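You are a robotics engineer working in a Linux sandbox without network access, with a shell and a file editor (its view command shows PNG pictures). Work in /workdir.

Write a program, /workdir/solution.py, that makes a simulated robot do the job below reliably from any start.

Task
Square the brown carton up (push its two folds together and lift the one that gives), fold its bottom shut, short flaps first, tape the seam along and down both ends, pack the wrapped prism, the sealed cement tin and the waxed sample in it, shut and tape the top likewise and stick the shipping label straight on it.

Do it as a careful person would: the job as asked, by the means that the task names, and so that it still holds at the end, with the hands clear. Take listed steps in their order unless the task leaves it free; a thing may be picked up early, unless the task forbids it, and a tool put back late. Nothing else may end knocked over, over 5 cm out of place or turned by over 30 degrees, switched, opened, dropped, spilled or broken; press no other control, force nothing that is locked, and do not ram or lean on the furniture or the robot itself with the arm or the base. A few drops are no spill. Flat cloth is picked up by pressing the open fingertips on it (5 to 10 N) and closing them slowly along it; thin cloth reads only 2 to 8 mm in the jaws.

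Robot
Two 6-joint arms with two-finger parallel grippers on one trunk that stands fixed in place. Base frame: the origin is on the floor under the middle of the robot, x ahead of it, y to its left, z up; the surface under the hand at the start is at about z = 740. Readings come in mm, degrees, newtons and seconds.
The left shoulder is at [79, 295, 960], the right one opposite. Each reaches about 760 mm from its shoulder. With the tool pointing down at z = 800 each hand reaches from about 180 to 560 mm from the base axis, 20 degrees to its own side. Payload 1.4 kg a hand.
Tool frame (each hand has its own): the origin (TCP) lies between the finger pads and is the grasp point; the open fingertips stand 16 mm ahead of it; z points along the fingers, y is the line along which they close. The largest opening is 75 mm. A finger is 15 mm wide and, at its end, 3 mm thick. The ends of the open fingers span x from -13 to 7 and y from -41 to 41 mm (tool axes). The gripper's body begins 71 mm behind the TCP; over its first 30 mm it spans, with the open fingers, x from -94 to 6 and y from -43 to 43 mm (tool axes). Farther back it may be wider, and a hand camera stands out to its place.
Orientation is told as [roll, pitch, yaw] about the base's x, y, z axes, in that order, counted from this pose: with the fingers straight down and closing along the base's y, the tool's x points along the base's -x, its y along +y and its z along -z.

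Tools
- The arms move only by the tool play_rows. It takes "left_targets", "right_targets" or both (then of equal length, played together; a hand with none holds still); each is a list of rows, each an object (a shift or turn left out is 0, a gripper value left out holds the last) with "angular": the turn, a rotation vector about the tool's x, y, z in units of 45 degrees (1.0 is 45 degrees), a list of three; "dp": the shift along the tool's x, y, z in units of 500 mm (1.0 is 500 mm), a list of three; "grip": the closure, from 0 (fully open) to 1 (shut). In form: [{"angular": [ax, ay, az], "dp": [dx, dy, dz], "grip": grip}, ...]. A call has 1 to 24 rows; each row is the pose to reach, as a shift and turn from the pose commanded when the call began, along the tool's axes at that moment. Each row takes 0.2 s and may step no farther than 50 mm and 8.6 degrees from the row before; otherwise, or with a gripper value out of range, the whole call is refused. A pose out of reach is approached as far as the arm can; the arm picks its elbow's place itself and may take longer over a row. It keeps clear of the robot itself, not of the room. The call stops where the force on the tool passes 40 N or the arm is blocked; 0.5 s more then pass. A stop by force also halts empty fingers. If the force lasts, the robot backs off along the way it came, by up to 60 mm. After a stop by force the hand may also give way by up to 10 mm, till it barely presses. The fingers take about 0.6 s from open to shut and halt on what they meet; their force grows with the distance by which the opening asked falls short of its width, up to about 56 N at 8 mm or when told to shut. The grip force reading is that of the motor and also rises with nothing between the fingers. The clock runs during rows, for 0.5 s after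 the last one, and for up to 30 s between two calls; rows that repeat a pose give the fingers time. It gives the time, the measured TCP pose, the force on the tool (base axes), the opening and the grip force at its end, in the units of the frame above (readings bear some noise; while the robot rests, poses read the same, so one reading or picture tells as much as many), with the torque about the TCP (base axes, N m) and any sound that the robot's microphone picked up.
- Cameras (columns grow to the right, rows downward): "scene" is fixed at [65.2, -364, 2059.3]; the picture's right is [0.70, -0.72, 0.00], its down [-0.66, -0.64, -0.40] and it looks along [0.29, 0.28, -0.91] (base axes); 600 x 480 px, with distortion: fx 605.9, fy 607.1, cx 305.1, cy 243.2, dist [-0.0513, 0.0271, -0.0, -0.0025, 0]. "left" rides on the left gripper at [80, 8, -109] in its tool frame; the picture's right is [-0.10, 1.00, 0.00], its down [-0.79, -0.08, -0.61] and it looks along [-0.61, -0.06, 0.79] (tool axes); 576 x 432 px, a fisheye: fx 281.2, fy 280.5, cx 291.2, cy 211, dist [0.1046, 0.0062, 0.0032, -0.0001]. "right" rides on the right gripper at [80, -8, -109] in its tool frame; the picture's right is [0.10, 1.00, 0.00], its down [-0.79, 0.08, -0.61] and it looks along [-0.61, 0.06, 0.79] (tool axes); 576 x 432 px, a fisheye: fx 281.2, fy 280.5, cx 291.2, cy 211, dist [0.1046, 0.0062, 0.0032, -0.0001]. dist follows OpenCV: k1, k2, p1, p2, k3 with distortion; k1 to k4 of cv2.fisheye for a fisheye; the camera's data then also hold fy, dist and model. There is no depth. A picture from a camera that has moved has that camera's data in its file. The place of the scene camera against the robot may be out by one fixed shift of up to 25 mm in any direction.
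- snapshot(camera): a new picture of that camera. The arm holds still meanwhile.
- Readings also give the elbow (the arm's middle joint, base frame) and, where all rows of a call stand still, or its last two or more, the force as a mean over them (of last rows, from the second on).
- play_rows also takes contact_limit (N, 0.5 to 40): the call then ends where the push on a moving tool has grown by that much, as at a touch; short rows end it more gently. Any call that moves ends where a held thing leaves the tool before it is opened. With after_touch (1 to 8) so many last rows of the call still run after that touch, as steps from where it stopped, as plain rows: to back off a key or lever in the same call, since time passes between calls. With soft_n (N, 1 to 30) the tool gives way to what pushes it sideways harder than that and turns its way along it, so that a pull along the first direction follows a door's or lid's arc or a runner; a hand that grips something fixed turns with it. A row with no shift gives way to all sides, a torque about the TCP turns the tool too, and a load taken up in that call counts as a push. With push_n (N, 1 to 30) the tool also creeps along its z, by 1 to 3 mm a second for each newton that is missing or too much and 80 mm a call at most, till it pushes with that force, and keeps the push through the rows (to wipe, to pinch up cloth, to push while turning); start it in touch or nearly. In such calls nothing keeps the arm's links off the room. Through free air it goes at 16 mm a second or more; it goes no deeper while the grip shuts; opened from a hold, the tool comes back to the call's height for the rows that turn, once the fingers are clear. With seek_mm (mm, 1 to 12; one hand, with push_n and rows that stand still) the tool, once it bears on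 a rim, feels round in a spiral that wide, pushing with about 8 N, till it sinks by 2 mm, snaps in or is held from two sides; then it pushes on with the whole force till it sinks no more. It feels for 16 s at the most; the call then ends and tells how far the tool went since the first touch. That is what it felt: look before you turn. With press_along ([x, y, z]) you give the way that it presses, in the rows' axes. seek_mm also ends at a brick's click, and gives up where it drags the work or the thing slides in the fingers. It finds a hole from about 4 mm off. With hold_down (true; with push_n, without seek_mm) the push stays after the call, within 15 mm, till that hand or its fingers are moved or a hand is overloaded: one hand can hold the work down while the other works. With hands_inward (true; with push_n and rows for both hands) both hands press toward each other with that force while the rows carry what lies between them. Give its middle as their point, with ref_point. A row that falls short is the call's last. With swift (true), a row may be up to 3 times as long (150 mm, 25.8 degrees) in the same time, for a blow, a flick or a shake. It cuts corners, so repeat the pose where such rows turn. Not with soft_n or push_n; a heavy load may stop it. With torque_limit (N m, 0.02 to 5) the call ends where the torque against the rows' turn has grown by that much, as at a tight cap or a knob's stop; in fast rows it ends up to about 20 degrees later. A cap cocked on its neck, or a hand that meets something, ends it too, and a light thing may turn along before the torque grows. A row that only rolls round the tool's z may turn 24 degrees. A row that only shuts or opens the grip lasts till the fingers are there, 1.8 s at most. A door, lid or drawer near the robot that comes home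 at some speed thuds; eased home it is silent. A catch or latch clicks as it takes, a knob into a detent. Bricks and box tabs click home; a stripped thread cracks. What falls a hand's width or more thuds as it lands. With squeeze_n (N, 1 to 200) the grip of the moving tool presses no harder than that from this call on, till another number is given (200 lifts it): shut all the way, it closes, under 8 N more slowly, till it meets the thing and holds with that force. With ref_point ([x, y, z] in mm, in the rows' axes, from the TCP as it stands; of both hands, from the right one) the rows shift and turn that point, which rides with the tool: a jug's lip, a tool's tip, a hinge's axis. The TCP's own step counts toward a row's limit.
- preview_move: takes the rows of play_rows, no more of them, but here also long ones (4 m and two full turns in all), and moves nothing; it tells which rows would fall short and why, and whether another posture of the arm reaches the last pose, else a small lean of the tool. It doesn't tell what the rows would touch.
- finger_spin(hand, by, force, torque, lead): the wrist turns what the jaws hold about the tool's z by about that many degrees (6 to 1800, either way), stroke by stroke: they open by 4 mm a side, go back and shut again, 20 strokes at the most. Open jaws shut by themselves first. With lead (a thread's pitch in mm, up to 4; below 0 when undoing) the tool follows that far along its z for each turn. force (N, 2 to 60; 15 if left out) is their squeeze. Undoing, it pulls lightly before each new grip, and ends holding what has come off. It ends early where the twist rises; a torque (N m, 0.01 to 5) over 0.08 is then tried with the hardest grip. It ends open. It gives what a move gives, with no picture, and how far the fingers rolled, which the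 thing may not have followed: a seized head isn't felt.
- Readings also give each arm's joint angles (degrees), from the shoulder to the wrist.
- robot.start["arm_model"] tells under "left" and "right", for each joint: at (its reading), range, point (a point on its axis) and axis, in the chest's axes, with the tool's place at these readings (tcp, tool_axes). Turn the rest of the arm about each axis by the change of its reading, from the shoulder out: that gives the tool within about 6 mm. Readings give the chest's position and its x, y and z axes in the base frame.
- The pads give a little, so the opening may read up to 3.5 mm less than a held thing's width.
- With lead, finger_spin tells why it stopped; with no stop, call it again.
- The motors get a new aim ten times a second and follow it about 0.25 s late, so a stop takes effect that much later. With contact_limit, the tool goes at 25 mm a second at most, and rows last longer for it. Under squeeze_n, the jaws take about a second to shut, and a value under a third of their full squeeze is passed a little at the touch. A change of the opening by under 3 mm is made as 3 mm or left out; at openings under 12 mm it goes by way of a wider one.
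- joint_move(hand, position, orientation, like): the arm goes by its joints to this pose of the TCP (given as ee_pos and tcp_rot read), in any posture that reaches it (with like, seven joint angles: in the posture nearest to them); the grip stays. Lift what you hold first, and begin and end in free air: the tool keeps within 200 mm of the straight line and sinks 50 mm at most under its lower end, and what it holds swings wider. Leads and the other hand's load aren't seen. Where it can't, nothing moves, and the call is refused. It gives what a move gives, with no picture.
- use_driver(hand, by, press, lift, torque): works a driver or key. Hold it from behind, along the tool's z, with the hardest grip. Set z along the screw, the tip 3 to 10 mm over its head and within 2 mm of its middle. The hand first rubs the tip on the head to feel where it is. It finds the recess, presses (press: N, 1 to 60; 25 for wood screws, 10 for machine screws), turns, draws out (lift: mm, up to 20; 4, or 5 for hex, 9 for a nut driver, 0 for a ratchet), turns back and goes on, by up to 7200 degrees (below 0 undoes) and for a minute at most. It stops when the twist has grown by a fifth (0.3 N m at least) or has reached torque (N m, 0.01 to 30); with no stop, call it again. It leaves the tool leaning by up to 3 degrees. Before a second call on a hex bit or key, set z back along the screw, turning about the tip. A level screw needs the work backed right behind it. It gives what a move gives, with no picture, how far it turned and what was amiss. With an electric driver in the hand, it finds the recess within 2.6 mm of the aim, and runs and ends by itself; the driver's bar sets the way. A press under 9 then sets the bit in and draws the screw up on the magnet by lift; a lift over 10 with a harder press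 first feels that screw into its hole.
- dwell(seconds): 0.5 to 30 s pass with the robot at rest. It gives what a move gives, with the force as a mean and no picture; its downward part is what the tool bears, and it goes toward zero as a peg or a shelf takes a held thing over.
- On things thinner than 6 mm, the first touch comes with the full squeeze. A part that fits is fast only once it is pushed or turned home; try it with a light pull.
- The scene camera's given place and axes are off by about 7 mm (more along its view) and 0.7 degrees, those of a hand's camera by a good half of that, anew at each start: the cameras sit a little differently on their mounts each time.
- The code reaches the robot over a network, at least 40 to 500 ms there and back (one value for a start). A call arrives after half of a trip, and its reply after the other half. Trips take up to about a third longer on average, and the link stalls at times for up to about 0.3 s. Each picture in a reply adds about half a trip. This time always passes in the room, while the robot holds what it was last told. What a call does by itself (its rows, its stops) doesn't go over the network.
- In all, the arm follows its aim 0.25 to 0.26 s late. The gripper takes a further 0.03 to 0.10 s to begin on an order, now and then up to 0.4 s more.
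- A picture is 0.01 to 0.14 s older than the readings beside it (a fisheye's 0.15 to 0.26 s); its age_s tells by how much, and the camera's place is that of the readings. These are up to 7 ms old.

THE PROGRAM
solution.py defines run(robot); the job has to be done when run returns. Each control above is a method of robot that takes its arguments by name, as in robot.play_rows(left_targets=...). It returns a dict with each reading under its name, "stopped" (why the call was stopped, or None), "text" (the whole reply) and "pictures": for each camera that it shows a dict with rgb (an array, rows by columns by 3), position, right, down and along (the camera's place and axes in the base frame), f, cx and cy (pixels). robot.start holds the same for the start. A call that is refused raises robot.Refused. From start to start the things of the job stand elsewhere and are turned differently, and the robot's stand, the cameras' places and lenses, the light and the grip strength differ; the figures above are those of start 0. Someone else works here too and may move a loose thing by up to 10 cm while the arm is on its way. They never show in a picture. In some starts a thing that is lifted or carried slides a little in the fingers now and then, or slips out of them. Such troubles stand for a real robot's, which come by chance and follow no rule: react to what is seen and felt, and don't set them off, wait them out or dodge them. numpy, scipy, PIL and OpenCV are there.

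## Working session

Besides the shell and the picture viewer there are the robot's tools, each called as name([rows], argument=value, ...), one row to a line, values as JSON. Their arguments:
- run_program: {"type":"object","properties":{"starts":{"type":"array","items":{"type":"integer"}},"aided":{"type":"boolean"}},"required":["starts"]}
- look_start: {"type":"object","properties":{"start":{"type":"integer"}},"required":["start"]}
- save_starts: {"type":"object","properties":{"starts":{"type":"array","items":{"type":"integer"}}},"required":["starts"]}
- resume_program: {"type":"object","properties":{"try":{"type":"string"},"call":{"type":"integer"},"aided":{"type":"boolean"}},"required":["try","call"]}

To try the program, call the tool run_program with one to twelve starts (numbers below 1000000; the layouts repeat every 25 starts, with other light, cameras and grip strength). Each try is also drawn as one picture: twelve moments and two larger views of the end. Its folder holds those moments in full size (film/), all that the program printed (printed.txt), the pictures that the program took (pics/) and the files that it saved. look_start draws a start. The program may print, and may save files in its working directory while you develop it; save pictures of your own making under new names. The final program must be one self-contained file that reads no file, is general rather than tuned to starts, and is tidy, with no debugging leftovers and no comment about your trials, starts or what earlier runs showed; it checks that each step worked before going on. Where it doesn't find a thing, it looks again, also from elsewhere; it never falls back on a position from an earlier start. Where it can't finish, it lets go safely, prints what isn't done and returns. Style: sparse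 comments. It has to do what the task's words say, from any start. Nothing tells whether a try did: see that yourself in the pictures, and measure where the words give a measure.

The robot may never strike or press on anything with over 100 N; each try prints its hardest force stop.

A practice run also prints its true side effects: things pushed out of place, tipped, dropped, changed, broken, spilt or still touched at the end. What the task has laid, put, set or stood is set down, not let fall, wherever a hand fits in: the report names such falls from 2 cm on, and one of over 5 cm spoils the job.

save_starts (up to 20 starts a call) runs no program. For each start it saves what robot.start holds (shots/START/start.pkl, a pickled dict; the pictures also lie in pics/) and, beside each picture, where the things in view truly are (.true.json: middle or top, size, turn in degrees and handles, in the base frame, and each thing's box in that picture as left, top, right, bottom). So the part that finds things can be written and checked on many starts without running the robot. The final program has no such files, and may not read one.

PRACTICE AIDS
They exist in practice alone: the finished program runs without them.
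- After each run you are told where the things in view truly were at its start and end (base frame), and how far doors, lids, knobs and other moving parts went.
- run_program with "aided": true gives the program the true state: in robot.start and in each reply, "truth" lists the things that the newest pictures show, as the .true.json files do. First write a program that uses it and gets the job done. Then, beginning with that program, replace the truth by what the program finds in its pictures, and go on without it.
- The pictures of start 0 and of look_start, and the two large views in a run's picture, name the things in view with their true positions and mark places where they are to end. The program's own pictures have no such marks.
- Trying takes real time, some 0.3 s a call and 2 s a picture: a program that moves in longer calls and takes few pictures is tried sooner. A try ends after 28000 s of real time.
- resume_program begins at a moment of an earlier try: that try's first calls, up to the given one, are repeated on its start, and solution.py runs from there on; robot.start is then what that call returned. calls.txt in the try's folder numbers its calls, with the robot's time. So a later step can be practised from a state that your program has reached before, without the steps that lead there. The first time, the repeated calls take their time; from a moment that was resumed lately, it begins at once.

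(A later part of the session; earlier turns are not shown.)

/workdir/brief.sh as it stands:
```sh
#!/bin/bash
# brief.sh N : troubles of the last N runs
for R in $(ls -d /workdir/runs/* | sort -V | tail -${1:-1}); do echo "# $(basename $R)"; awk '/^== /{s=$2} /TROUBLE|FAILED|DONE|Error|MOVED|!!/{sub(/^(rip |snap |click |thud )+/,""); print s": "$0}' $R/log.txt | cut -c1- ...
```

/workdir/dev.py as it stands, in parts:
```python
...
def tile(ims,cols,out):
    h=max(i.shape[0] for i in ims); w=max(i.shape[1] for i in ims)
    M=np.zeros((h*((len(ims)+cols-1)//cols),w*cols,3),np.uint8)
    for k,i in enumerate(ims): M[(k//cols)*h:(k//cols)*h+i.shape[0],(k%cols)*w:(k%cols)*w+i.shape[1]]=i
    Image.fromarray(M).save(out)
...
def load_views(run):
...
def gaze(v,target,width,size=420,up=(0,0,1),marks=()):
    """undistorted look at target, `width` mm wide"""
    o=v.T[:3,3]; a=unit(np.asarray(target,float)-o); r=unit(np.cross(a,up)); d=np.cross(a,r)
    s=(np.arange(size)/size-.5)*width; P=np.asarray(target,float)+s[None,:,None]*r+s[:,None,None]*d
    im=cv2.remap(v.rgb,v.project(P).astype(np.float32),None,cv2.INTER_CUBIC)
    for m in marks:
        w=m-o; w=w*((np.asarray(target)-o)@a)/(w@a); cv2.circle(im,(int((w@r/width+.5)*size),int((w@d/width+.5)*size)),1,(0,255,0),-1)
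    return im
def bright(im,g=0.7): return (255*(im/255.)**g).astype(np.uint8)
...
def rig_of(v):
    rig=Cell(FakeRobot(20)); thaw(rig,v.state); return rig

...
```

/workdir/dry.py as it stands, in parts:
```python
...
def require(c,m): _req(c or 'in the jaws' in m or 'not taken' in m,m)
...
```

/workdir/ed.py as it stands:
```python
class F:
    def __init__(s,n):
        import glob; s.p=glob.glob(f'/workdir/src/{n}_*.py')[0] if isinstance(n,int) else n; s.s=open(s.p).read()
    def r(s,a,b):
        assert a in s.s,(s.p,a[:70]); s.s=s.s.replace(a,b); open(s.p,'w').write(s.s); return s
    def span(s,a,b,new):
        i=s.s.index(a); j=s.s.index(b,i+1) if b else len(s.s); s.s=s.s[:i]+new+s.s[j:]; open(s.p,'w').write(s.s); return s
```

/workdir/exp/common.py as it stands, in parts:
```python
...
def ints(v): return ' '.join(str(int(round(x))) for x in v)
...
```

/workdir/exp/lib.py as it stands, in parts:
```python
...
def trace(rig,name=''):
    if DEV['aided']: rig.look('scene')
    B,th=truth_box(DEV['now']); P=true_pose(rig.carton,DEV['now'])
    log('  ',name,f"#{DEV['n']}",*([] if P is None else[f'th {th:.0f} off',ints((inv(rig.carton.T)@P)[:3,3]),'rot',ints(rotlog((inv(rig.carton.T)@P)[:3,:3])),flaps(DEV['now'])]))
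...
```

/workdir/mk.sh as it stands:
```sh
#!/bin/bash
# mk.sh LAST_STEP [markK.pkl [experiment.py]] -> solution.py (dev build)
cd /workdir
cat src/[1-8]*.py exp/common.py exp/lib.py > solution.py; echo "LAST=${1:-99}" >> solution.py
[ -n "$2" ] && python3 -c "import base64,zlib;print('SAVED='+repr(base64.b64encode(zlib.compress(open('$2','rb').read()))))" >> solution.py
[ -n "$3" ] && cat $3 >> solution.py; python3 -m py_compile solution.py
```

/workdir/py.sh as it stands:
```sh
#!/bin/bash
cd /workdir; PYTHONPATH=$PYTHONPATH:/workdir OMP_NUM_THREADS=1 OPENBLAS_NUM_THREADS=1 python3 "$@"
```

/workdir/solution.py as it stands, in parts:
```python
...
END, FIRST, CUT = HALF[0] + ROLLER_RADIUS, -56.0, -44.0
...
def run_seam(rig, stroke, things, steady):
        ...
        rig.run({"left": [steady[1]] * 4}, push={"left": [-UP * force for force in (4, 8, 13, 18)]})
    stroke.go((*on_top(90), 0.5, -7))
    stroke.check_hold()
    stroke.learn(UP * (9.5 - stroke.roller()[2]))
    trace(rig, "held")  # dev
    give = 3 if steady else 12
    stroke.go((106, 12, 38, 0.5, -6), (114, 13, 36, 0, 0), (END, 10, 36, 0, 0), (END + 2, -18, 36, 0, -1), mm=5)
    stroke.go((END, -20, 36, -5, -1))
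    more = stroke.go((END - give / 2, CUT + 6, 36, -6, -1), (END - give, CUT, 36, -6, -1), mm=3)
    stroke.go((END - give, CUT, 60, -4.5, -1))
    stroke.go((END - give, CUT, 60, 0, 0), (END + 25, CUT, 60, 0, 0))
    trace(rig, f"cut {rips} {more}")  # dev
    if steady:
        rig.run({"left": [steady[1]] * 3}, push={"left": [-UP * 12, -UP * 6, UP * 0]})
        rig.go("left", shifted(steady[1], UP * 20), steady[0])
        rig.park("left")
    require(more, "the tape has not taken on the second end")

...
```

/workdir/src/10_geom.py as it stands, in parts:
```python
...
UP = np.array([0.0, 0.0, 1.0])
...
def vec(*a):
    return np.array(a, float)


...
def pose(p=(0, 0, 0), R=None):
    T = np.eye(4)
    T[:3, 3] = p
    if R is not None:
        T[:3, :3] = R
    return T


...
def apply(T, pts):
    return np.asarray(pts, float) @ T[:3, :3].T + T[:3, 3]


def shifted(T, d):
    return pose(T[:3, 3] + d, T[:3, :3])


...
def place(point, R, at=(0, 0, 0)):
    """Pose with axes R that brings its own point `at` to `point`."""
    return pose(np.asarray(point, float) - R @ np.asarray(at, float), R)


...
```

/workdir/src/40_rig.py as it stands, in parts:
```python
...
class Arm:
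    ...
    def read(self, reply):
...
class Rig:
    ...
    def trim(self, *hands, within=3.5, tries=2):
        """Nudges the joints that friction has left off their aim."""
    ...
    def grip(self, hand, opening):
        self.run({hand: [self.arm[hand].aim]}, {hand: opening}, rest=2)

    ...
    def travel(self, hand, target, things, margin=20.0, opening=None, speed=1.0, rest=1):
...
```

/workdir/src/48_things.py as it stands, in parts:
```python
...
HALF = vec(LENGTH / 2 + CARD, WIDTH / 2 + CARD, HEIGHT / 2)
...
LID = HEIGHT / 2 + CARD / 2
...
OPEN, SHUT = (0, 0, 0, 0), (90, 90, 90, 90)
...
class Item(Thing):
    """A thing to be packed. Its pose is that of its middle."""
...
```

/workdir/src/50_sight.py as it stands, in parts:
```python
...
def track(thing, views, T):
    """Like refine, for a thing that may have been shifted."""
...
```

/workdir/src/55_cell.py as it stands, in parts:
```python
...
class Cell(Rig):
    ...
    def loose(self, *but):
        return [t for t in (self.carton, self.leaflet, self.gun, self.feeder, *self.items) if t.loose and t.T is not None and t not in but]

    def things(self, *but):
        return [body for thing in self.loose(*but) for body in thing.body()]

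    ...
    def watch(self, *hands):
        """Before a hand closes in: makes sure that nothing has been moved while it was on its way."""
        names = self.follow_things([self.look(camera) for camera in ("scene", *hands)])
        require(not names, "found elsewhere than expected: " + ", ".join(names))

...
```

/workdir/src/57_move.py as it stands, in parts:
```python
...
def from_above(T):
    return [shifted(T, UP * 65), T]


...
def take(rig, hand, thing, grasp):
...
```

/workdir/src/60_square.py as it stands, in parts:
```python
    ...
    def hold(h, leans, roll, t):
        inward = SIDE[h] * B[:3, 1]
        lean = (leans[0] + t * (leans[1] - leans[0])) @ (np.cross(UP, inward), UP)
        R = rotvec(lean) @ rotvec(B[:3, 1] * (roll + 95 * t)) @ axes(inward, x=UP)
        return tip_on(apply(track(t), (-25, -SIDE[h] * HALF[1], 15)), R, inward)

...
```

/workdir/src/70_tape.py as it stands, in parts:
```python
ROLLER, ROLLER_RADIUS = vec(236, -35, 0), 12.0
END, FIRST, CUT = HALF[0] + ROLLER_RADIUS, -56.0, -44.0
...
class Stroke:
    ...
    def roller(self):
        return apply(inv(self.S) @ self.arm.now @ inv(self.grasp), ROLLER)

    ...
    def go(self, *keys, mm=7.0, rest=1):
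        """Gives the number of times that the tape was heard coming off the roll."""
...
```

View /workdir/v/a.png

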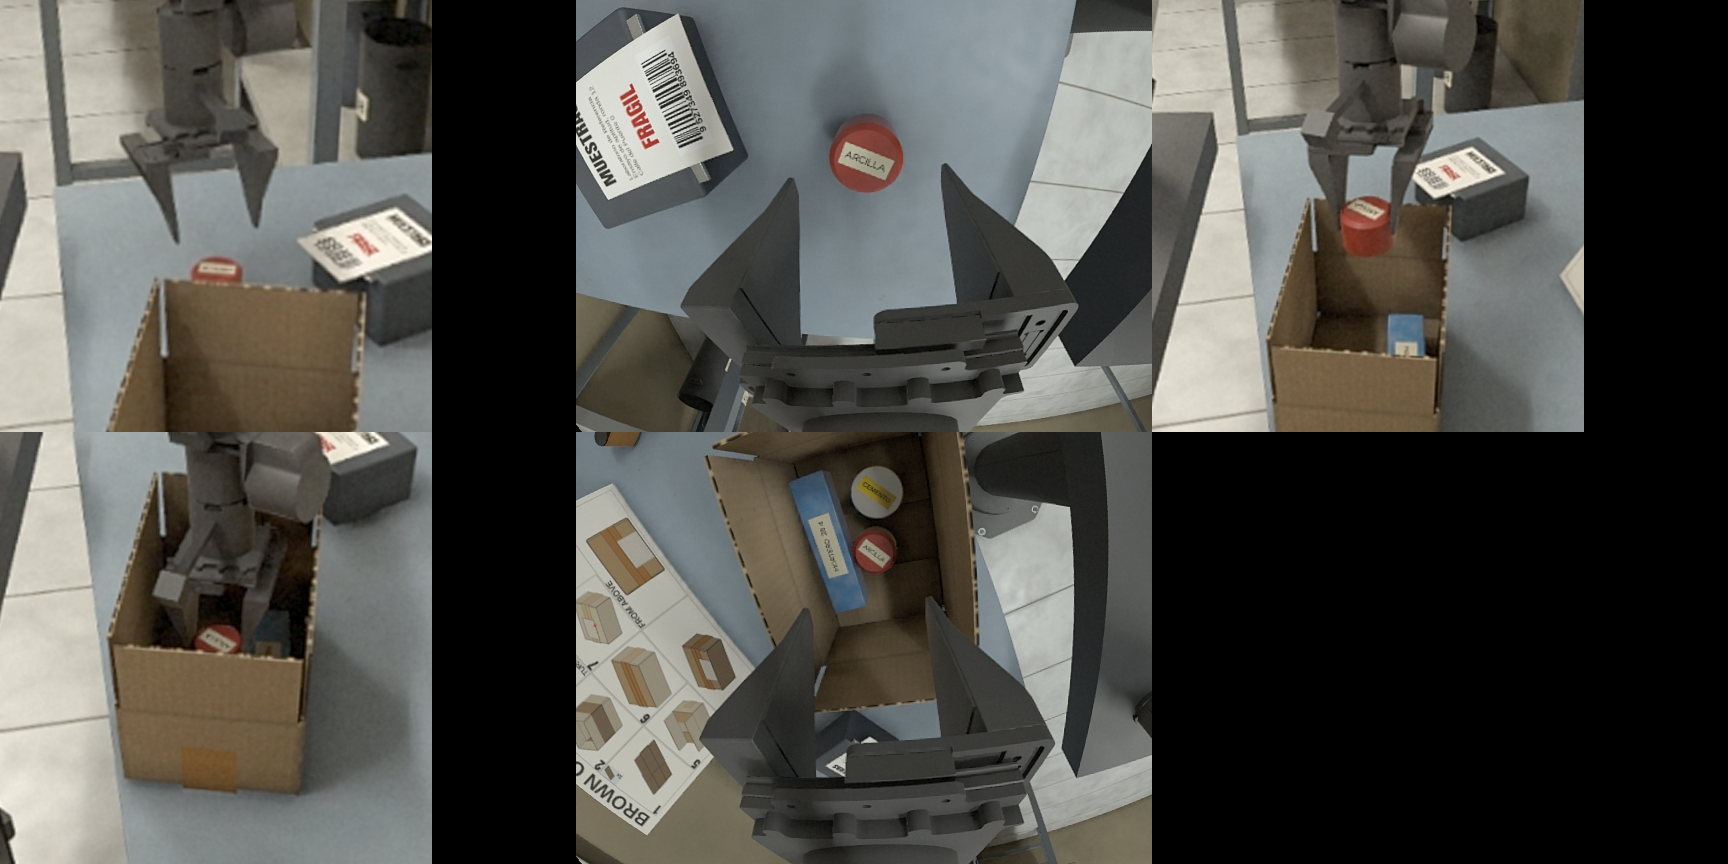

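```bash
cd /workdir && cat > /tmp/e.py <<'E'
from ed import F
F(72).span('''    carton, item = rig.carton, next(item for item in rig.items if not item.packed)
''','''    if carton.T[2, 2] < 0.9 or pack_for''','''    carton, item = rig.carton, rig.items[slot]
    if item.packed:
        return
''').r('''def pack(rig):
    """Packs the next item."""
''','''def lower_in(rig, hand, way, aside):
    """Lowers what the hand holds, further aside each time that it is held up. Gives how far short it ends."""
    arm = rig.arm[hand]
    for mm in (3, 8, 12):
        rig.go(hand, shifted(way[2], aside * mm), mm=12)
        rig.trim(hand, tries=1)
        rig.go(hand, shifted(way[3], aside * mm), mm=7, rest=2)
        trace(rig, f"down {ints((arm.now - arm.goal)[:3, 3])}")  # dev
        if (arm.now - arm.goal)[2, 3] < 9:
            break
    return (arm.now - arm.goal)[2, 3]


def pack(rig, slot):
''').span('''    take(rig, hand, item, grasp)
''','''    rig.look_inside''','''    take(rig, hand, item, grasp)
    item.tries += 1
    rig.go(hand, from_above(arm.goal)[0], mm=12)
    rig.travel(hand, way[0], rig.things(), speed=0.7)
    rig.watch()
    rig.trim(hand)
    rig.go(hand, way[1], mm=15)
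    short = lower_in(rig, hand, way, -carton.T[:3, 1] * (slot > 0))
    require(short < (48 if slot and item.tries > 3 else 16), f"the {item.name} does not go down into the carton")
    arm.hold(None)
    item.loose = True
    rig.go(hand, shifted(arm.goal, UP * max(0, short - 6)), rest=0)
    rig.grip(hand, item.width + 9)
    out = arm.goal @ pose((0, 0, -25))
    rig.go(hand, out, way[1] @ pose((0, 0, -25)), shifted(way[0] @ pose((0, 0, -25)), -UP * 20), mm=12)
''')
F(80).r('''("packing the prism", pack), ("packing the tin", pack),
         ("packing the sample", pack), ''','''("packing the prism", lambda rig: pack(rig, 0)),
         ("packing the tin", lambda rig: pack(rig, 1)), ("packing the sample", lambda rig: pack(rig, 2)),
         ''')
F(48).r('''    """A thing to be packed. Its pose is that of its middle."""

    height = 20

    def __init__(self, slot, name, colour, hint, length, width, weight):
        self.slot, self.name, self.hint, self.width, self.weight = slot, name, hint, width, weight
''','''    """A thing to be packed. Its pose is that of its middle; `patch` is the area of its top that has the hint's colour."""

    height, tries = 20, 0

    def __init__(self, slot, name, colour, hint, patch, length, width, weight):
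        self.slot, self.name, self.hint, self.patch, self.width, self.weight = slot, name, hint, patch, width, weight
''')
F(55).r('''"blue", "blue", 160, 40, 4.5), Item(1, "sealed cement tin", "warm", "yellow", 54, 54, 1.4),
                      Item(2, "waxed sample", "red", "red", 50,''','''"blue", "blue", 4000, 160, 40, 4.5),
                      Item(1, "sealed cement tin", "warm", "yellow", 500, 54, 54, 1.4),
                      Item(2, "waxed sample", "red", "red", 1800, 50,''').r('''[through_top].sum() > 200:''','''[through_top].sum() > item.patch / 3:''').r('''        if isinstance(self.carton, Blank) or self.carton.lower == OPEN or B[2, 2] < 0.9:
            return
''','').r('''thing in self.loose() and track(thing''','''thing.loose and thing.tries and track(thing''')
F(70).r('''    require(more, "the tape has not taken on the second end")
''','').r("    more = stroke.go(","    stroke.go(").r('cut {rips} {more}','cut {rips}').r("-56.0, -44.0","-56.0, -34.0")
E
python3 /tmp/e.py && ./mk.sh 12 runs/111_start13/mark12.pkl && grep "^== 12" runs/111_start13/log.txt; cat > exp/tails.py <<'E'
exec(open('/workdir/dev.py').read())
ims=[]
for run in sys.argv[1:]:
    V=load_views(os.path.basename(run))
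    for st in (5,12):
        L=[v for v in V if v.step==st and v.camera=='left']
        if not L: continue
        v=L[-1]; B=rig_of(v).carton.T
        ims.append(bright(gaze(v,apply(B,(-HALF[0],0,0)),170,200,marks=[apply(B,(-HALF[0],40,LID-d)) for d in range(0,101,10)])))
tile(ims,min(8,len(ims)),'/workdir/v/a.png')
E
```

```text
== 12 taping the top #609 t1289 cpu92 th 90 - - - -/- - - -
```

resume_program(try="111_start13", call=609, aided=true)

```text
start 13: the program ran to its end; ended at 1402 s after 53 calls; force stops 0; side effects: waxed sample was let fall 2 cm into its place; picture: runs/112_start13/film.png
truly, at the start (base frame, mm): brown carton middle [422.0, 21.0, 742.0], turned -68.0 degrees; wrapped prism middle [301.0, 258.0, 760.0], turned -83.0 degrees; brown carton inside top [381.0, 4.0, 818.0], turned -68.0 degrees; sealed cement tin middle [585.0, 80.0, 760.0], turned -167.0 degrees; waxed sample middle [357.0, 344.0, 760.0], turned 172.0 degrees; shipping label middle [500.0, 337.0, 815.0], turned -61.0 degrees; brown carton left bottom flap middle [330.0, 22.0, 748.0], turned to 0.0 degrees (shut 90.0, open 0.0); brown carton front bottom flap middle [340.0, -12.0, 742.0], turned to 0.0 degrees (shut 90.0, open 0.0); label feeder middle [523.0, 350.0, 777.0], turned -61.0 degrees; brown carton back bottom flap middle [395.0, -151.0, 751.0], turned to 0.0 degrees (shut 90.0, open 0.0); brown carton left wall middle [409.0, 53.0, 748.0], turned to 2.0 degrees (shut 90.0, open 0.0); brown carton right bottom flap middle [412.0, -183.0, 744.0], turned to -0.0 degrees (shut 90.0, open 0.0); brown carton back wall middle [478.0, -118.0, 751.0], turned to 178.0 degrees (shut 90.0, open 0.0); brown carton right wall middle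 [491.0, -151.0, 744.0], turned to 2.0 degrees (shut 90.0, open 0.0); brown carton left top flap middle [488.0, 85.0, 748.0], turned to 0.0 degrees (shut 90.0, open 0.0); brown carton front top flap middle [505.0, 54.0, 742.0], turned to 0.0 degrees (shut 90.0, open 0.0)
truly, at the end (base frame, mm): brown carton middle [456.0, -142.0, 792.0], turned 106.0 degrees; shipping label middle [500.0, 337.0, 815.0], turned -61.0 degrees; label feeder middle [523.0, 350.0, 777.0], turned -61.0 degrees; red tape gun middle [548.0, -361.0, 769.0], turned 69.0 degrees
truly, parts that move: brown carton left bottom flap turns from 90 (shut) to 0 (open) degrees: 0 at the start, -0.1 to 137.5 on the way, 89.7 at the end; brown carton front bottom flap turns from 90 (shut) to 0 (open) degrees: 0 at the start, 0 to 90.3 on the way, 90 at the end; brown carton back bottom flap turns from 90 (shut) to 0 (open) degrees: 0 at the start, -3.2 to 90.3 on the way, 90 at the end; brown carton left wall turns from 90 (shut) to 0 (open) degrees: 2 at the start, 2 to 135 on the way, 89.7 at the end; brown carton right bottom flap turns from 90 (shut) to 0 (open) degrees: -0 at the start, -0 to 133.4 on the way, 89.7 at the end; brown carton back wall turns from 90 (shut) to 0 (open) degrees: 178 at the start, 45 to 178 on the way, 90.3 at the end; brown carton right wall turns from 90 (shut) to 0 (open) degrees: 2 at the start, 2 to 135 on the way, 89.7 at the end; brown carton left top flap turns from 90 (shut) to 0 (open) degrees: 0 at the start, 0 to 123.6 on the way, 90 at the end
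```

```bash
cd /workdir && R=$(ls -d runs/* | sort -V | tail -1); tail -9 $R/log.txt | cut -c1-120; ./py.sh exp/tails.py $R
```

```text
   held #643 th 90 off 1 2 0 rot 0 0 0 - 90 - -/90 90 90 90
   gun 128 -18 36 0 -1 at 127 -1 -21 F 0 -1 -4
   gun 126 -20 36 -5 -1 at 116 5 -23 F 5 0 -3
rip    gun 114 -34 36 -6 -1 at 84 11 -31 F 5 -1 -5
snap    gun 114 -34 60 -4 -1 at 86 10 -37 F 4 -2 -4
   gun 150 -34 60 0 0 at 151 -3 -32 F -3 2 -5
   cut 2 #649 th 90 off 36 2 0 rot 0 0 3 - 90 - -/90 90 90 90
   tail 6 6 6 4 5 5 5 5 7
== 13 putting the tape gun back #662 t1402 cpu3 th 90 - - - -/- - - -
```

View /workdir/v/a.png

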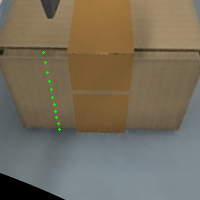

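```bash
cd /workdir && grep -B1 "snap    gun 114" runs/111_start17/log.txt runs/111_start11/log.txt | cut -c1-110; ./mk.sh 12 runs/111_start13/mark12.pkl && python3 - <<'E'
s=open('/workdir/solution.py').read()
a='''    stroke.go((END - give / 2, CUT + 6, 36, -6, -1), (END - give, CUT, 36, -6, -1), mm=3)
'''
assert a in s
s=s.replace(a,'''    stroke.go((END - 4, -34, 36, -6, -1), mm=3)
    for k,z in enumerate(range(-38,-59,-4)): stroke.go((END - 5-k*1.4, z, 36, -6, -1), mm=0.6)
''').replace("-56.0, -34.0","-56.0, -58.0")
open('/workdir/solution.py','w').write(s)
E
```

```text
runs/111_start17/log.txt-rip    gun 114 -44 36 -6 -1 at 88 11 -42 F 3 0 -3
runs/111_start17/log.txt:snap    gun 114 -44 60 -4 -1 at 90 12 -48 F 5 -2 -5
--
runs/111_start11/log.txt-   gun 114 -44 36 -6 -1 at 92 15 -43 F 4 0 -3
runs/111_start11/log.txt:snap    gun 114 -44 60 -4 -1 at 96 9 -46 F 5 -1 -4
--
runs/111_start11/log.txt-rip    gun 114 -44 36 -6 -1 at 88 19 -43 F 2 1 -2
runs/111_start11/log.txt:snap    gun 114 -44 60 -4 -1 at 92 11 -46 F 3 -2 -4
```

resume_program(try="111_start13", call=609, aided=true)

```text
start 13: the program ran to its end; ended at 1418 s after 60 calls; force stops 0; side effects: waxed sample was let fall 2 cm into its place; picture: runs/113_start13/film.png
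truly, at the start (base frame, mm): brown carton middle [422.0, 21.0, 742.0], turned -68.0 degrees; wrapped prism middle [301.0, 258.0, 760.0], turned -83.0 degrees; brown carton inside top [381.0, 4.0, 818.0], turned -68.0 degrees; sealed cement tin middle [585.0, 80.0, 760.0], turned -167.0 degrees; waxed sample middle [357.0, 344.0, 760.0], turned 172.0 degrees; shipping label middle [500.0, 337.0, 815.0], turned -61.0 degrees; brown carton left bottom flap middle [330.0, 22.0, 748.0], turned to 0.0 degrees (shut 90.0, open 0.0); brown carton front bottom flap middle [340.0, -12.0, 742.0], turned to 0.0 degrees (shut 90.0, open 0.0); label feeder middle [523.0, 350.0, 777.0], turned -61.0 degrees; brown carton back bottom flap middle [395.0, -151.0, 751.0], turned to 0.0 degrees (shut 90.0, open 0.0); brown carton left wall middle [409.0, 53.0, 748.0], turned to 2.0 degrees (shut 90.0, open 0.0); brown carton right bottom flap middle [412.0, -183.0, 744.0], turned to -0.0 degrees (shut 90.0, open 0.0); brown carton back wall middle [478.0, -118.0, 751.0], turned to 178.0 degrees (shut 90.0, open 0.0); brown carton right wall middle [491.0, -151.0, 744.0], turned to 2.0 degrees (shut 90.0, open 0.0); brown carton left top flap middle [488.0, 85.0, 748.0], turned to 0.0 degrees (shut 90.0, open 0.0); brown carton front top flap middle [505.0, 54.0, 742.0], turned to 0.0 degrees (shut 90.0, open 0.0)
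truly, at the end (base frame, mm): brown carton middle [458.0, -150.0, 792.0], turned 107.0 degrees; shipping label middle [500.0, 337.0, 815.0], turned -61.0 degrees; label feeder middle [523.0, 350.0, 777.0], turned -61.0 degrees; red tape gun middle [546.0, -362.0, 769.0], turned 68.0 degrees; brown carton left top flap middle [553.0, -197.0, 839.0], turned to 89.9 degrees (shut 90.0, open 0.0)
truly, parts that move: brown carton left bottom flap turns from 90 (shut) to 0 (open) degrees: 0 at the start, 0 to 89.7 on the way, 89.7 at the end; brown carton front bottom flap turns from 90 (shut) to 0 (open) degrees: 0 at the start, 0 to 0 on the way, 0 at the end; brown carton back bottom flap turns from 90 (shut) to 0 (open) degrees: 0 at the start, 0 to 0 on the way, 0 at the end; brown carton left wall turns from 90 (shut) to 0 (open) degrees: 2 at the start, 2 to 89.7 on the way, 89.7 at the end; brown carton right bottom flap turns from 90 (shut) to 0 (open) degrees: -0 at the start, -0 to 89.7 on the way, 89.7 at the end; brown carton back wall turns from 90 (shut) to 0 (open) degrees: 178 at the start, 90.3 to 178 on the way, 90.3 at the end; brown carton right wall turns from 90 (shut) to 0 (open) degrees: 2 at the start, 2 to 89.7 on the way, 89.7 at the end; brown carton left top flap turns from 90 (shut) to 0 (open) degrees: 0 at the start, 0 to 90 on the way, 89.9 at the end
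```

```bash
cd /workdir && R=$(ls -d runs/* | sort -V | tail -1); tail -15 $R/log.txt | cut -c1-120; ./py.sh exp/tails.py $R
```

```text
   held #644 th 90 off 1 2 0 rot 0 0 0 - 90 - -/90 90 90 90
   gun 128 -18 36 0 -1 at 127 -1 -19 F 0 1 -2
   gun 126 -20 36 -5 -1 at 116 5 -19 F 4 -1 -4
   gun 122 -34 36 -6 -1 at 101 7 -33 F 2 0 -3
   gun 120 -38 36 -6 -1 at 101 7 -36 F 4 0 -3
   gun 119 -42 36 -6 -1 at 100 7 -39 F 4 -1 -2
rip    gun 118 -46 36 -6 -1 at 100 7 -42 F 4 0 -3
   gun 116 -50 36 -6 -1 at 99 8 -46 F 4 0 -2
   gun 115 -54 36 -6 -1 at 99 8 -50 F 5 0 -2
snap, rip    gun 114 -58 36 -6 -1 at 98 8 -56 F 5 1 -3
snap    gun 114 -58 60 -4 -1 at 80 11 -58 F 5 -1 -4
   gun 150 -58 60 0 0 at 150 -3 -56 F -3 3 -4
   cut 1 #656 th 90 off 43 2 0 rot 0 0 4 - 90 - -/90 90 90 90
   tail 7 7 6 7 6 7 6 6 6 10
== 13 putting the tape gun back #669 t1418 cpu2 th 90 - - - -/- - - -
```

View /workdir/v/a.png

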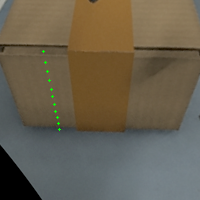

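```bash
cd /workdir && cat > /tmp/e.py <<'E'
from ed import F
F(70).r("-56.0, -34.0","-56.0, -57.0").r('''    stroke.go((END - give / 2, CUT + 6, 36, -6, -1), (END - give, CUT, 36, -6, -1), mm=3)
''','''    for k, z in enumerate((-36, -44, -51, CUT), 1):
        stroke.aside -= np.clip(0.6 * stroke.roller()[1], -4, 4)
        stroke.go((END - give * k / 4, z, 36, -6, -1), mm=1 if k > 1 else 3)
''').r("place((x, 0, z), R, ROLLER)","place((x, self.aside, z), R, ROLLER)").r("        self.step = vec(-END - 30, FIRST, 92, 0, 0)\n","        self.step, self.aside = vec(-END - 30, FIRST, 92, 0, 0), 0.0\n").r('''    rips = stroke.go((-END, FIRST, 92, 6, 0), (-END, -8, 92, 6, 1),''','''    rips = stroke.go((-END, -36, 92, 6, 1), mm=1.5)
    rips += stroke.go((-END, -8, 92, 6, 1),''')
E
python3 /tmp/e.py && ./mk.sh 99
```

```text
(no output)
```

run_program(starts=[9,12,14,18,19], aided=true)

```text
start 9: the program ran to its end; ended at 1699 s after 863 calls; force stops 0; side effects: none; picture: runs/114_start9/film.png
truly, at the start (base frame, mm): brown carton middle [468.0, -155.0, 742.0], turned -92.0 degrees; wrapped prism middle [342.0, 135.0, 760.0], turned 89.0 degrees; brown carton inside top [423.0, -154.0, 818.0], turned -92.0 degrees; sealed cement tin middle [474.0, 85.0, 760.0], turned 41.0 degrees; waxed sample middle [475.0, 201.0, 760.0], turned -66.0 degrees; shipping label middle [575.0, 66.0, 815.0], turned -92.0 degrees; brown carton left bottom flap middle [384.0, -118.0, 748.0], turned to 0.0 degrees (shut 90.0, open 0.0); brown carton front bottom flap middle [379.0, -153.0, 742.0], turned to 0.0 degrees (shut 90.0, open 0.0); brown carton left wall middle [469.0, -120.0, 748.0], turned to 2.0 degrees (shut 90.0, open 0.0); brown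 carton back bottom flap middle [375.0, -303.0, 751.0], turned to 0.0 degrees (shut 90.0, open 0.0); brown carton back wall middle [463.0, -305.0, 751.0], turned to 178.0 degrees (shut 90.0, open 0.0); brown carton left top flap middle [554.0, -123.0, 748.0], turned to 0.0 degrees (shut 90.0, open 0.0); brown carton front top flap middle [557.0, -158.0, 742.0], turned to 0.0 degrees (shut 90.0, open 0.0); label feeder middle [601.0, 66.0, 777.0], turned -92.0 degrees; brown carton back top flap middle [552.0, -308.0, 751.0], turned to 0.0 degrees (shut 90.0, open 0.0)
truly, at the end (base frame, mm): brown carton middle [422.0, -232.0, 792.0], turned 124.0 degrees; wrapped prism middle [537.0, -167.0, 767.0], turned 124.0 degrees; sealed cement tin middle [525.0, -233.0, 767.0], turned -10.0 degrees; waxed sample middle [498.0, -189.0, 763.0], turned 17.0 degrees; shipping label middle [575.0, 66.0, 815.0], turned -92.0 degrees; brown carton front top flap middle [434.0, -225.0, 879.0], turned to 21.4 degrees (shut 90.0, open 0.0); red tape gun middle [464.0, -529.0, 769.0], turned 59.0 degrees; brown carton left top flap middle [527.0, -251.0, 841.0], turned to 86.8 degrees (shut 90.0, open 0.0); brown carton left wall middle [548.0, -282.0, 792.0], turned to 89.5 degrees (shut 90.0, open 0.0); brown carton right top flap middle [445.0, -128.0, 841.0], turned to 87.5 degrees (shut 90.0, open 0.0); brown carton back top flap middle [524.0, -163.0, 866.0], turned to 52.7 degrees (shut 90.0, open 0.0); brown carton left bottom flap middle [527.0, -251.0, 745.0], turned to 89.7 degrees (shut 90.0, open 0.0); brown carton right wall middle [424.0, -96.0, 792.0], turned to 89.5 degrees (shut 90.0, open 0.0); brown carton back bottom flap middle [518.0, -167.0, 742.0], turned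 to 90.0 degrees (shut 90.0, open 0.0); brown carton back wall middle [550.0, -146.0, 792.0], turned to 90.5 degrees (shut 90.0, open 0.0)
truly, parts that move: brown carton left bottom flap turns from 90 (shut) to 0 (open) degrees: 0 at the start, 0 to 138.4 on the way, 89.7 at the end; brown carton front bottom flap turns from 90 (shut) to 0 (open) degrees: 0 at the start, 0 to 90.3 on the way, 90 at the end; brown carton left wall turns from 90 (shut) to 0 (open) degrees: 2 at the start, 2 to 135 on the way, 89.5 at the end; brown carton back bottom flap turns from 90 (shut) to 0 (open) degrees: 0 at the start, -2.3 to 90.3 on the way, 90 at the end; brown carton back wall turns from 90 (shut) to 0 (open) degrees: 178 at the start, 45 to 178 on the way, 90.5 at the end; brown carton left top flap turns from 90 (shut) to 0 (open) degrees: 0 at the start, -6.1 to 128.9 on the way, 86.8 at the end; brown carton front top flap turns from 90 (shut) to 0 (open) degrees: 0 at the start, -1.6 to 51.2 on the way, 21.4 at the end; brown carton back top flap turns from 90 (shut) to 0 (open) degrees: 0 at the start, -1.2 to 90.3 on the way, 52.7 at the end
setback: stopped in row 8 (right hand): the held thing left the tool; the commanded pose is now the measured one
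setback: stopped in row 14 (right hand): the held thing left the tool; the commanded pose is now the measured one
setback: stopped in row 7 (right hand): the held thing left the tool; the commanded pose is now the measured one
setback: the tape has not taken on the first end
setback: the tape has not taken on the first end
setback: the tape has not taken on the first end
setback: the tape has not taken on the first end
setback: the tape has not taken on the first end
setback: the tape has not taken on the first end

start 12: the program ran to its end; ended at 554 s after 186 calls; force stops 0; side effects: none; picture: runs/114_start12/film.png
truly, at the start (base frame, mm): brown carton middle [339.0, -275.0, 742.0], turned -90.0 degrees; wrapped prism middle [409.0, 55.0, 760.0], turned 79.0 degrees; brown carton inside top [295.0, -274.0, 818.0], turned -90.0 degrees; sealed cement tin middle [355.0, -84.0, 760.0], turned 81.0 degrees; waxed sample middle [539.0, 126.0, 760.0], turned -88.0 degrees; shipping label middle [555.0, -56.0, 815.0], turned -93.0 degrees; brown carton left wall middle [339.0, -240.0, 748.0], turned to 2.0 degrees (shut 90.0, open 0.0); brown carton left bottom flap middle [254.0, -239.0, 748.0], turned to 0.0 degrees (shut 90.0, open 0.0); brown carton front bottom flap middle [250.0, -274.0, 742.0], turned to 0.0 degrees (shut 90.0, open 0.0); brown carton left top flap middle [424.0, -240.0, 748.0], turned to 0.0 degrees (shut 90.0, open 0.0); brown carton front top flap middle [428.0, -275.0, 742.0], turned to 0.0 degrees (shut 90.0, open 0.0); brown carton back wall middle [339.0, -425.0, 751.0], turned to 178.0 degrees (shut 90.0, open 0.0); brown carton back bottom flap middle [250.0, -424.0, 751.0], turned to 0.0 degrees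 (shut 90.0, open 0.0); brown carton back top flap middle [427.0, -425.0, 751.0], turned to 0.0 degrees (shut 90.0, open 0.0); label feeder middle [581.0, -57.0, 777.0], turned -93.0 degrees
truly, at the end (base frame, mm): wrapped prism middle [449.0, 265.0, 760.0], turned 144.0 degrees; sealed cement tin middle [377.0, 134.0, 760.0], turned 77.0 degrees; waxed sample middle [539.0, 126.0, 760.0], turned -88.0 degrees; shipping label middle [555.0, -56.0, 815.0], turned -93.0 degrees; red tape gun middle [422.0, -657.0, 769.0], turned -5.0 degrees; brown carton right bottom flap middle [260.0, -200.0, 819.0], turned to -0.0 degrees (shut 90.0, open 0.0); brown carton right wall middle [344.0, -208.0, 819.0], turned to 92.2 degrees (shut 90.0, open 0.0); brown carton left bottom flap middle [283.0, 23.0, 819.0], turned to 0.0 degrees (shut 90.0, open 0.0); brown carton right top flap middle [429.0, -217.0, 819.0], turned to -0.0 degrees (shut 90.0, open 0.0); brown carton left wall middle [367.0, 14.0, 819.0], turned to 92.2 degrees (shut 90.0, open 0.0)
truly, parts that move: brown carton left wall turns from 90 (shut) to 0 (open) degrees: 2 at the start, 2 to 135 on the way, 92.2 at the end; brown carton left bottom flap turns from 90 (shut) to 0 (open) degrees: 0 at the start, 0 to 0 on the way, 0 at the end; brown carton front bottom flap turns from 90 (shut) to 0 (open) degrees: 0 at the start, 0 to 0 on the way, 0 at the end; brown carton left top flap turns from 90 (shut) to 0 (open) degrees: 0 at the start, 0 to 4.3 on the way, 1 at the end; brown carton front top flap turns from 90 (shut) to 0 (open) degrees: 0 at the start, 0 to 0.5 on the way, 0.5 at the end; brown carton back wall turns from 90 (shut) to 0 (open) degrees: 178 at the start, 45 to 178 on the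 way, 87.8 at the end; brown carton back bottom flap turns from 90 (shut) to 0 (open) degrees: 0 at the start, 0 to 0 on the way, 0 at the end; brown carton back top flap turns from 90 (shut) to 0 (open) degrees: 0 at the start, 0 to 0 on the way, 0 at the end
setback: stopped in row 10 (left hand): the held thing left the tool; the commanded pose is now the measured one
setback: the carton is out of reach
setback: the carton is out of reach
setback: the carton is out of reach
setback: the carton is out of reach
setback: the carton is out of reach
setback: the carton is out of reach

start 14: the program ran to its end; ended at 590 s after 306 calls; force stops 0; side effects: none; picture: runs/114_start14/film.png
truly, at the start (base frame, mm): wrapped prism middle [375.0, 96.0, 760.0], turned -91.0 degrees; brown carton inside top [477.0, -168.0, 818.0], turned -129.0 degrees; sealed cement tin middle [493.0, 70.0, 760.0], turned -174.0 degrees; waxed sample middle [643.0, 181.0, 760.0], turned -56.0 degrees; shipping label middle [659.0, 38.0, 815.0], turned -115.0 degrees; brown carton back bottom flap middle [349.0, -257.0, 751.0], turned to 0.0 degrees (shut 90.0, open 0.0); brown carton right bottom flap middle [330.0, -287.0, 744.0], turned to -0.0 degrees (shut 90.0, open 0.0); brown carton front bottom flap middle [442.0, -140.0, 742.0], turned to 0.0 degrees (shut 90.0, open 0.0); brown carton left bottom flap middle [467.0, -115.0, 748.0], turned to 0.0 degrees (shut 90.0, open 0.0); brown carton back wall middle [418.0, -313.0, 751.0], turned to 178.0 degrees (shut 90.0, open 0.0); brown carton left wall middle [533.0, -168.0, 748.0], turned to 2.0 degrees (shut 90.0, open 0.0); brown carton back top flap middle [487.0, -368.0, 751.0], turned to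 0.0 degrees (shut 90.0, open 0.0); label feeder middle [682.0, 27.0, 777.0], turned -115.0 degrees; brown carton front top flap middle [581.0, -251.0, 742.0], turned to 0.0 degrees (shut 90.0, open 0.0); brown carton left top flap middle [600.0, -221.0, 748.0], turned to 0.0 degrees (shut 90.0, open 0.0)
truly, at the end (base frame, mm): brown carton middle [401.0, -168.0, 866.0], turned -25.0 degrees; wrapped prism middle [428.0, 312.0, 760.0], turned -86.0 degrees; brown carton inside top [434.0, -99.0, 911.0], turned -25.0 degrees; sealed cement tin middle [520.0, 201.0, 760.0], turned -169.0 degrees; waxed sample middle [643.0, 181.0, 760.0], turned -56.0 degrees; shipping label middle [659.0, 38.0, 815.0], turned -115.0 degrees; brown carton front bottom flap middle [414.0, -141.0, 940.0], turned to 52.3 degrees (shut 90.0, open 0.0); brown carton front top flap middle [401.0, -167.0, 778.0], turned to 1.7 degrees (shut 90.0, open 0.0); brown carton left bottom flap middle [367.0, -68.0, 915.0], turned to 87.5 degrees (shut 90.0, open 0.0); brown carton right bottom flap middle [501.0, -130.0, 915.0], turned to 87.5 degrees (shut 90.0, open 0.0)
truly, parts that move: brown carton back bottom flap turns from 90 (shut) to 0 (open) degrees: 0 at the start, -1.8 to 89.2 on the way, 51.7 at the end; brown carton right bottom flap turns from 90 (shut) to 0 (open) degrees: -0 at the start, -0.4 to 140.1 on the way, 87.5 at the end; brown carton front bottom flap turns from 90 (shut) to 0 (open) degrees: 0 at the start, -0.8 to 90.3 on the way, 52.3 at the end; brown carton left bottom flap turns from 90 (shut) to 0 (open) degrees: 0 at the start, -0.2 to 138.6 on the way, 87.5 at the end; brown carton back wall turns from 90 (shut) to 0 (open) degrees: 178 at the start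, 45 to 178 on the way, 90.6 at the end; brown carton left wall turns from 90 (shut) to 0 (open) degrees: 2 at the start, 2 to 135 on the way, 89.4 at the end; brown carton back top flap turns from 90 (shut) to 0 (open) degrees: 0 at the start, -0.9 to 0.9 on the way, -0.9 at the end; brown carton front top flap turns from 90 (shut) to 0 (open) degrees: 0 at the start, 0 to 2.1 on the way, 1.7 at the end
setback: stopped in row 7 (left hand): the held thing left the tool; the commanded pose is now the measured one
setback: stopped in row 10 (right hand): the held thing left the tool; the commanded pose is now the measured one
setback: the tape gun cannot be taken
setback: the tape gun cannot be taken
setback: the tape gun cannot be taken
setback: the tape gun cannot be taken
setback: the tape gun cannot be taken

start 18: the program ran to its end; ended at 1451 s after 602 calls; force stops 0; side effects: none; picture: runs/114_start18/film.png
truly, at the start (base frame, mm): wrapped prism middle [349.0, 59.0, 760.0], turned -122.0 degrees; brown carton inside top [398.0, -247.0, 818.0], turned -96.0 degrees; sealed cement tin middle [477.0, -81.0, 760.0], turned -83.0 degrees; waxed sample middle [506.0, 91.0, 760.0], turned -95.0 degrees; shipping label middle [611.0, -69.0, 815.0], turned -101.0 degrees; brown carton front bottom flap middle [354.0, -242.0, 742.0], turned to 0.0 degrees (shut 90.0, open 0.0); brown carton left bottom flap middle [362.0, -208.0, 748.0], turned to 0.0 degrees (shut 90.0, open 0.0); brown carton back bottom flap middle [338.0, -391.0, 751.0], turned to 0.0 degrees (shut 90.0, open 0.0); brown carton left wall middle [446.0, -217.0, 748.0], turned to 2.0 degrees (shut 90.0, open 0.0); brown carton back wall middle [426.0, -401.0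, 751.0], turned to 178.0 degrees (shut 90.0, open 0.0); brown carton left top flap middle [530.0, -226.0, 748.0], turned to 0.0 degrees (shut 90.0, open 0.0); brown carton front top flap middle [531.0, -261.0, 742.0], turned to 0.0 degrees (shut 90.0, open 0.0); brown carton back top flap middle [515.0, -410.0, 751.0], turned to 0.0 degrees (shut 90.0, open 0.0); carton leaflet middle [690.0, -410.0, 873.0], turned -109.0 degrees; label feeder middle [636.0, -73.0, 777.0], turned -101.0 degrees
truly, at the end (base frame, mm): brown carton middle [394.0, -283.0, 792.0], turned 106.0 degrees; shipping label middle [444.0, -272.0, 845.0], turned -163.0 degrees; brown carton front top flap middle [431.0, -273.0, 843.0], turned to 90.2 degrees (shut 90.0, open 0.0); brown carton left top flap middle [488.0, -333.0, 839.0], turned to 89.9 degrees (shut 90.0, open 0.0); brown carton left wall middle [499.0, -370.0, 792.0], turned to 89.8 degrees (shut 90.0, open 0.0); red tape gun middle [441.0, -670.0, 769.0], turned -20.0 degrees; brown carton back top flap middle [505.0, -251.0, 843.0], turned to 90.2 degrees (shut 90.0, open 0.0); brown carton right top flap middle [448.0, -191.0, 839.0], turned to 89.9 degrees (shut 90.0, open 0.0); brown carton right wall middle [437.0, -154.0, 792.0], turned to 89.8 degrees (shut 90.0, open 0.0); brown carton back wall middle [542.0, -241.0, 792.0], turned to 90.2 degrees (shut 90.0, open 0.0)
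truly, parts that move: brown carton front bottom flap turns from 90 (shut) to 0 (open) degrees: 0 at the start, -0.2 to 90.3 on the way, 90 at the end; brown carton left bottom flap turns from 90 (shut) to 0 (open) degrees: 0 at the start, -0.1 to 135.4 on the way, 89.7 at the end; brown carton back bottom flap turns from 90 (shut) to 0 (open) degrees: 0 at the start, -1.8 to 90.2 on the way, 90 at the end; brown carton left wall turns from 90 (shut) to 0 (open) degrees: 2 at the start, 2 to 135 on the way, 89.8 at the end; brown carton back wall turns from 90 (shut) to 0 (open) degrees: 178 at the start, 45 to 178 on the way, 90.2 at the end; brown carton left top flap turns from 90 (shut) to 0 (open) degrees: 0 at the start, -1.3 to 125.5 on the way, 89.9 at the end; brown carton front top flap turns from 90 (shut) to 0 (open) degrees: 0 at the start, -1.5 to 90.3 on the way, 90.2 at the end; brown carton back top flap turns from 90 (shut) to 0 (open) degrees: 0 at the start, -0.1 to 90.3 on the way, 90.2 at the end

start 19: the program ran to its end; ended at 1395 s after 688 calls; force stops 2, the hardest at 40 N; side effects: none; picture: runs/114_start19/film.png
truly, at the start (base frame, mm): brown carton middle [497.0, 6.0, 742.0], turned -96.0 degrees; wrapped prism middle [327.0, 183.0, 760.0], turned -85.0 degrees; brown carton inside top [453.0, 11.0, 818.0], turned -96.0 degrees; sealed cement tin middle [416.0, 201.0, 760.0], turned 142.0 degrees; waxed sample middle [340.0, 338.0, 760.0], turned -47.0 degrees; shipping label middle [569.0, 245.0, 815.0], turned -63.0 degrees; brown carton front bottom flap middle [409.0, 16.0, 742.0], turned to 0.0 degrees (shut 90.0, open 0.0); brown carton left bottom flap middle [417.0, 51.0, 748.0], turned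 to 0.0 degrees (shut 90.0, open 0.0); brown carton back bottom flap middle [393.0, -133.0, 751.0], turned to 0.0 degrees (shut 90.0, open 0.0); brown carton left wall middle [501.0, 41.0, 748.0], turned to 2.0 degrees (shut 90.0, open 0.0); brown carton back wall middle [481.0, -143.0, 751.0], turned to 178.0 degrees (shut 90.0, open 0.0); label feeder middle [593.0, 257.0, 777.0], turned -63.0 degrees; brown carton left top flap middle [586.0, 32.0, 748.0], turned to 0.0 degrees (shut 90.0, open 0.0); brown carton front top flap middle [586.0, -3.0, 742.0], turned to 0.0 degrees (shut 90.0, open 0.0); brown carton back top flap middle [569.0, -152.0, 751.0], turned to 0.0 degrees (shut 90.0, open 0.0)
truly, at the end (base frame, mm): brown carton middle [450.0, -188.0, 792.0], turned 106.0 degrees; shipping label middle [504.0, -173.0, 845.0], turned -162.0 degrees; brown carton front top flap middle [487.0, -178.0, 843.0], turned to 90.3 degrees (shut 90.0, open 0.0); brown carton left top flap middle [545.0, -237.0, 839.0], turned to 90.0 degrees (shut 90.0, open 0.0); brown carton left wall middle [555.0, -274.0, 792.0], turned to 89.9 degrees (shut 90.0, open 0.0); red tape gun middle [559.0, -413.0, 769.0], turned 17.0 degrees; label feeder middle [593.0, 257.0, 777.0], turned -63.0 degrees; brown carton back top flap middle [561.0, -156.0, 843.0], turned to 90.2 degrees (shut 90.0, open 0.0); brown carton right top flap middle [503.0, -96.0, 839.0], turned to 90.0 degrees (shut 90.0, open 0.0)
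truly, parts that move: brown carton front bottom flap turns from 90 (shut) to 0 (open) degrees: 0 at the start, 0 to 90.3 on the way, 90 at the end; brown carton left bottom flap turns from 90 (shut) to 0 (open) degrees: 0 at the start, -0.2 to 138.4 on the way, 89.7 at the end; brown carton back bottom flap turns from 90 (shut) to 0 (open) degrees: 0 at the start, -2.6 to 90.3 on the way, 90 at the end; brown carton left wall turns from 90 (shut) to 0 (open) degrees: 2 at the start, 2 to 135 on the way, 89.9 at the end; brown carton back wall turns from 90 (shut) to 0 (open) degrees: 178 at the start, 45 to 178 on the way, 90.1 at the end; brown carton left top flap turns from 90 (shut) to 0 (open) degrees: 0 at the start, -1.7 to 131.9 on the way, 90 at the end; brown carton front top flap turns from 90 (shut) to 0 (open) degrees: 0 at the start, -1.5 to 90.3 on the way, 90.3 at the end; brown carton back top flap turns from 90 (shut) to 0 (open) degrees: 0 at the start, -0.8 to 90.3 on the way, 90.2 at the end
setback: the wrapped prism is not in the jaws
setback: stopped in row 9 (left hand): the force on the tool passed its limit at 40 N (the readings are from after the stop); the commanded pose is now the measured one
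setback: stopped in row 1 (right hand): the force on the tool passed its limit at 40 N (the readings are from after the stop); the commanded pose is now the measured one
setback: the right hand has slipped off the fold
```

```bash
cd /workdir && ./brief.sh 5
```

```text
# 114_start9
5: !! 224 ['stopped in row 8 (right hand): the held thing left the tool; the commanded pose is now the measured one']
5: TROUBLE 224 stopped in row 8 (right hand): the held thing left the tool; the commanded pose is now the measured one ['tape', 'go']
5: !! 289 ['heard: thud', 'stopped in row 14 (right hand): the held thing left the tool; the commanded pose is now the measured one']
5: TROUBLE 289 stopped in row 14 (right hand): the held thing left the tool; the commanded pose is now the measured one ['tape', 'bring_over', 'travel']
5: !! 315 ['stopped in row 7 (right hand): the held thing left the tool; the commanded pose is now the measured one']
5: TROUBLE 315 stopped in row 7 (right hand): the held thing left the tool; the commanded pose is now the measured one ['tape', 'go']
12: TROUBLE 632 the tape has not taken on the first end ['tape', 'run_seam']
12: TROUBLE 676 the tape has not taken on the first end ['tape', 'run_seam']
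12: TROUBLE 720 the tape has not taken on the first end ['tape', 'run_seam']
12: TROUBLE 764 the tape has not taken on the first end ['tape', 'run_seam']
12: TROUBLE 808 the tape has not taken on the first end ['tape', 'run_seam']
12: TROUBLE 850 the tape has not taken on the first end ['tape', 'run_seam']
# 114_start12
2: !! 65 ['stopped in row 10 (left hand): the held thing left the tool; the commanded pose is now the measured one']
2: TROUBLE 65 stopped in row 10 (left hand): the held thing left the tool; the commanded pose is now the measured one ['square', 'position', 'make_room', 'shift_item', 'b
3: TROUBLE 148 the carton is out of reach ['fold_short', 'position']
3: TROUBLE 154 the carton is out of reach ['fold_short', 'position']
3: TROUBLE 162 the carton is out of reach ['fold_short', 'position']
3: TROUBLE 169 the carton is out of reach ['fold_short', 'position']
3: TROUBLE 176 the carton is out of reach ['fold_short', 'position']
3: TROUBLE 182 the carton is out of reach ['fold_short', 'position']
3: FAILED folding the short bottom flaps
# 114_start14
2: !! 88 ['stopped in row 7 (left hand): the held thing left the tool; the commanded pose is now the measured one']
2: TROUBLE 88 stopped in row 7 (left hand): the held thing left the tool; the commanded pose is now the measured one ['square', 'make_room', 'shift_item', 'bring_over', '
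5: !! 268 ['stopped in row 10 (right hand): the held thing left the tool; the commanded pose is now the measured one']
5: TROUBLE 268 stopped in row 10 (right hand): the held thing left the tool; the commanded pose is now the measured one ['tape', 'run_seam', 'travel']
5: TROUBLE 278 the tape gun cannot be taken ['tape', 'ready_gun']
5: TROUBLE 284 the tape gun cannot be taken ['tape', 'ready_gun']
5: TROUBLE 290 the tape gun cannot be taken ['tape', 'ready_gun']
5: TROUBLE 296 the tape gun cannot be taken ['tape', 'ready_gun']
5: TROUBLE 303 the tape gun cannot be taken ['tape', 'ready_gun']
5: FAILED taping the bottom
# 114_start18
14: DONE #602 t1448
# 114_start19
2: TROUBLE 45 the wrapped prism is not in the jaws ['square', 'position', 'make_room', 'shift_item', 'take']
2: !! 100 ['stopped in row 9 (left hand): the force on the tool passed its limit at 40 N (the readings are from after the stop); the commanded']
2: TROUBLE 100 stopped in row 9 (left hand): the force on the tool passed its limit at 40 N (the readings are from after the stop); the commanded pose is now the measured
2: !! 122 ['stopped in row 1 (right hand): the force on the tool passed its limit at 40 N (the readings are from after the stop); the commande']
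2: TROUBLE 122 stopped in row 1 (right hand): the force on the tool passed its limit at 40 N (the readings are from after the stop); the commanded pose is now the measure
2: !! 128 ['left hand out of reach, approached as far as the arm can: row 12 (row 12: joint 4 at its end (1 is at the shoulder); short by 6.0 ']
2: TROUBLE 165 the right hand has slipped off the fold ['square']
14: DONE #688 t1394
```

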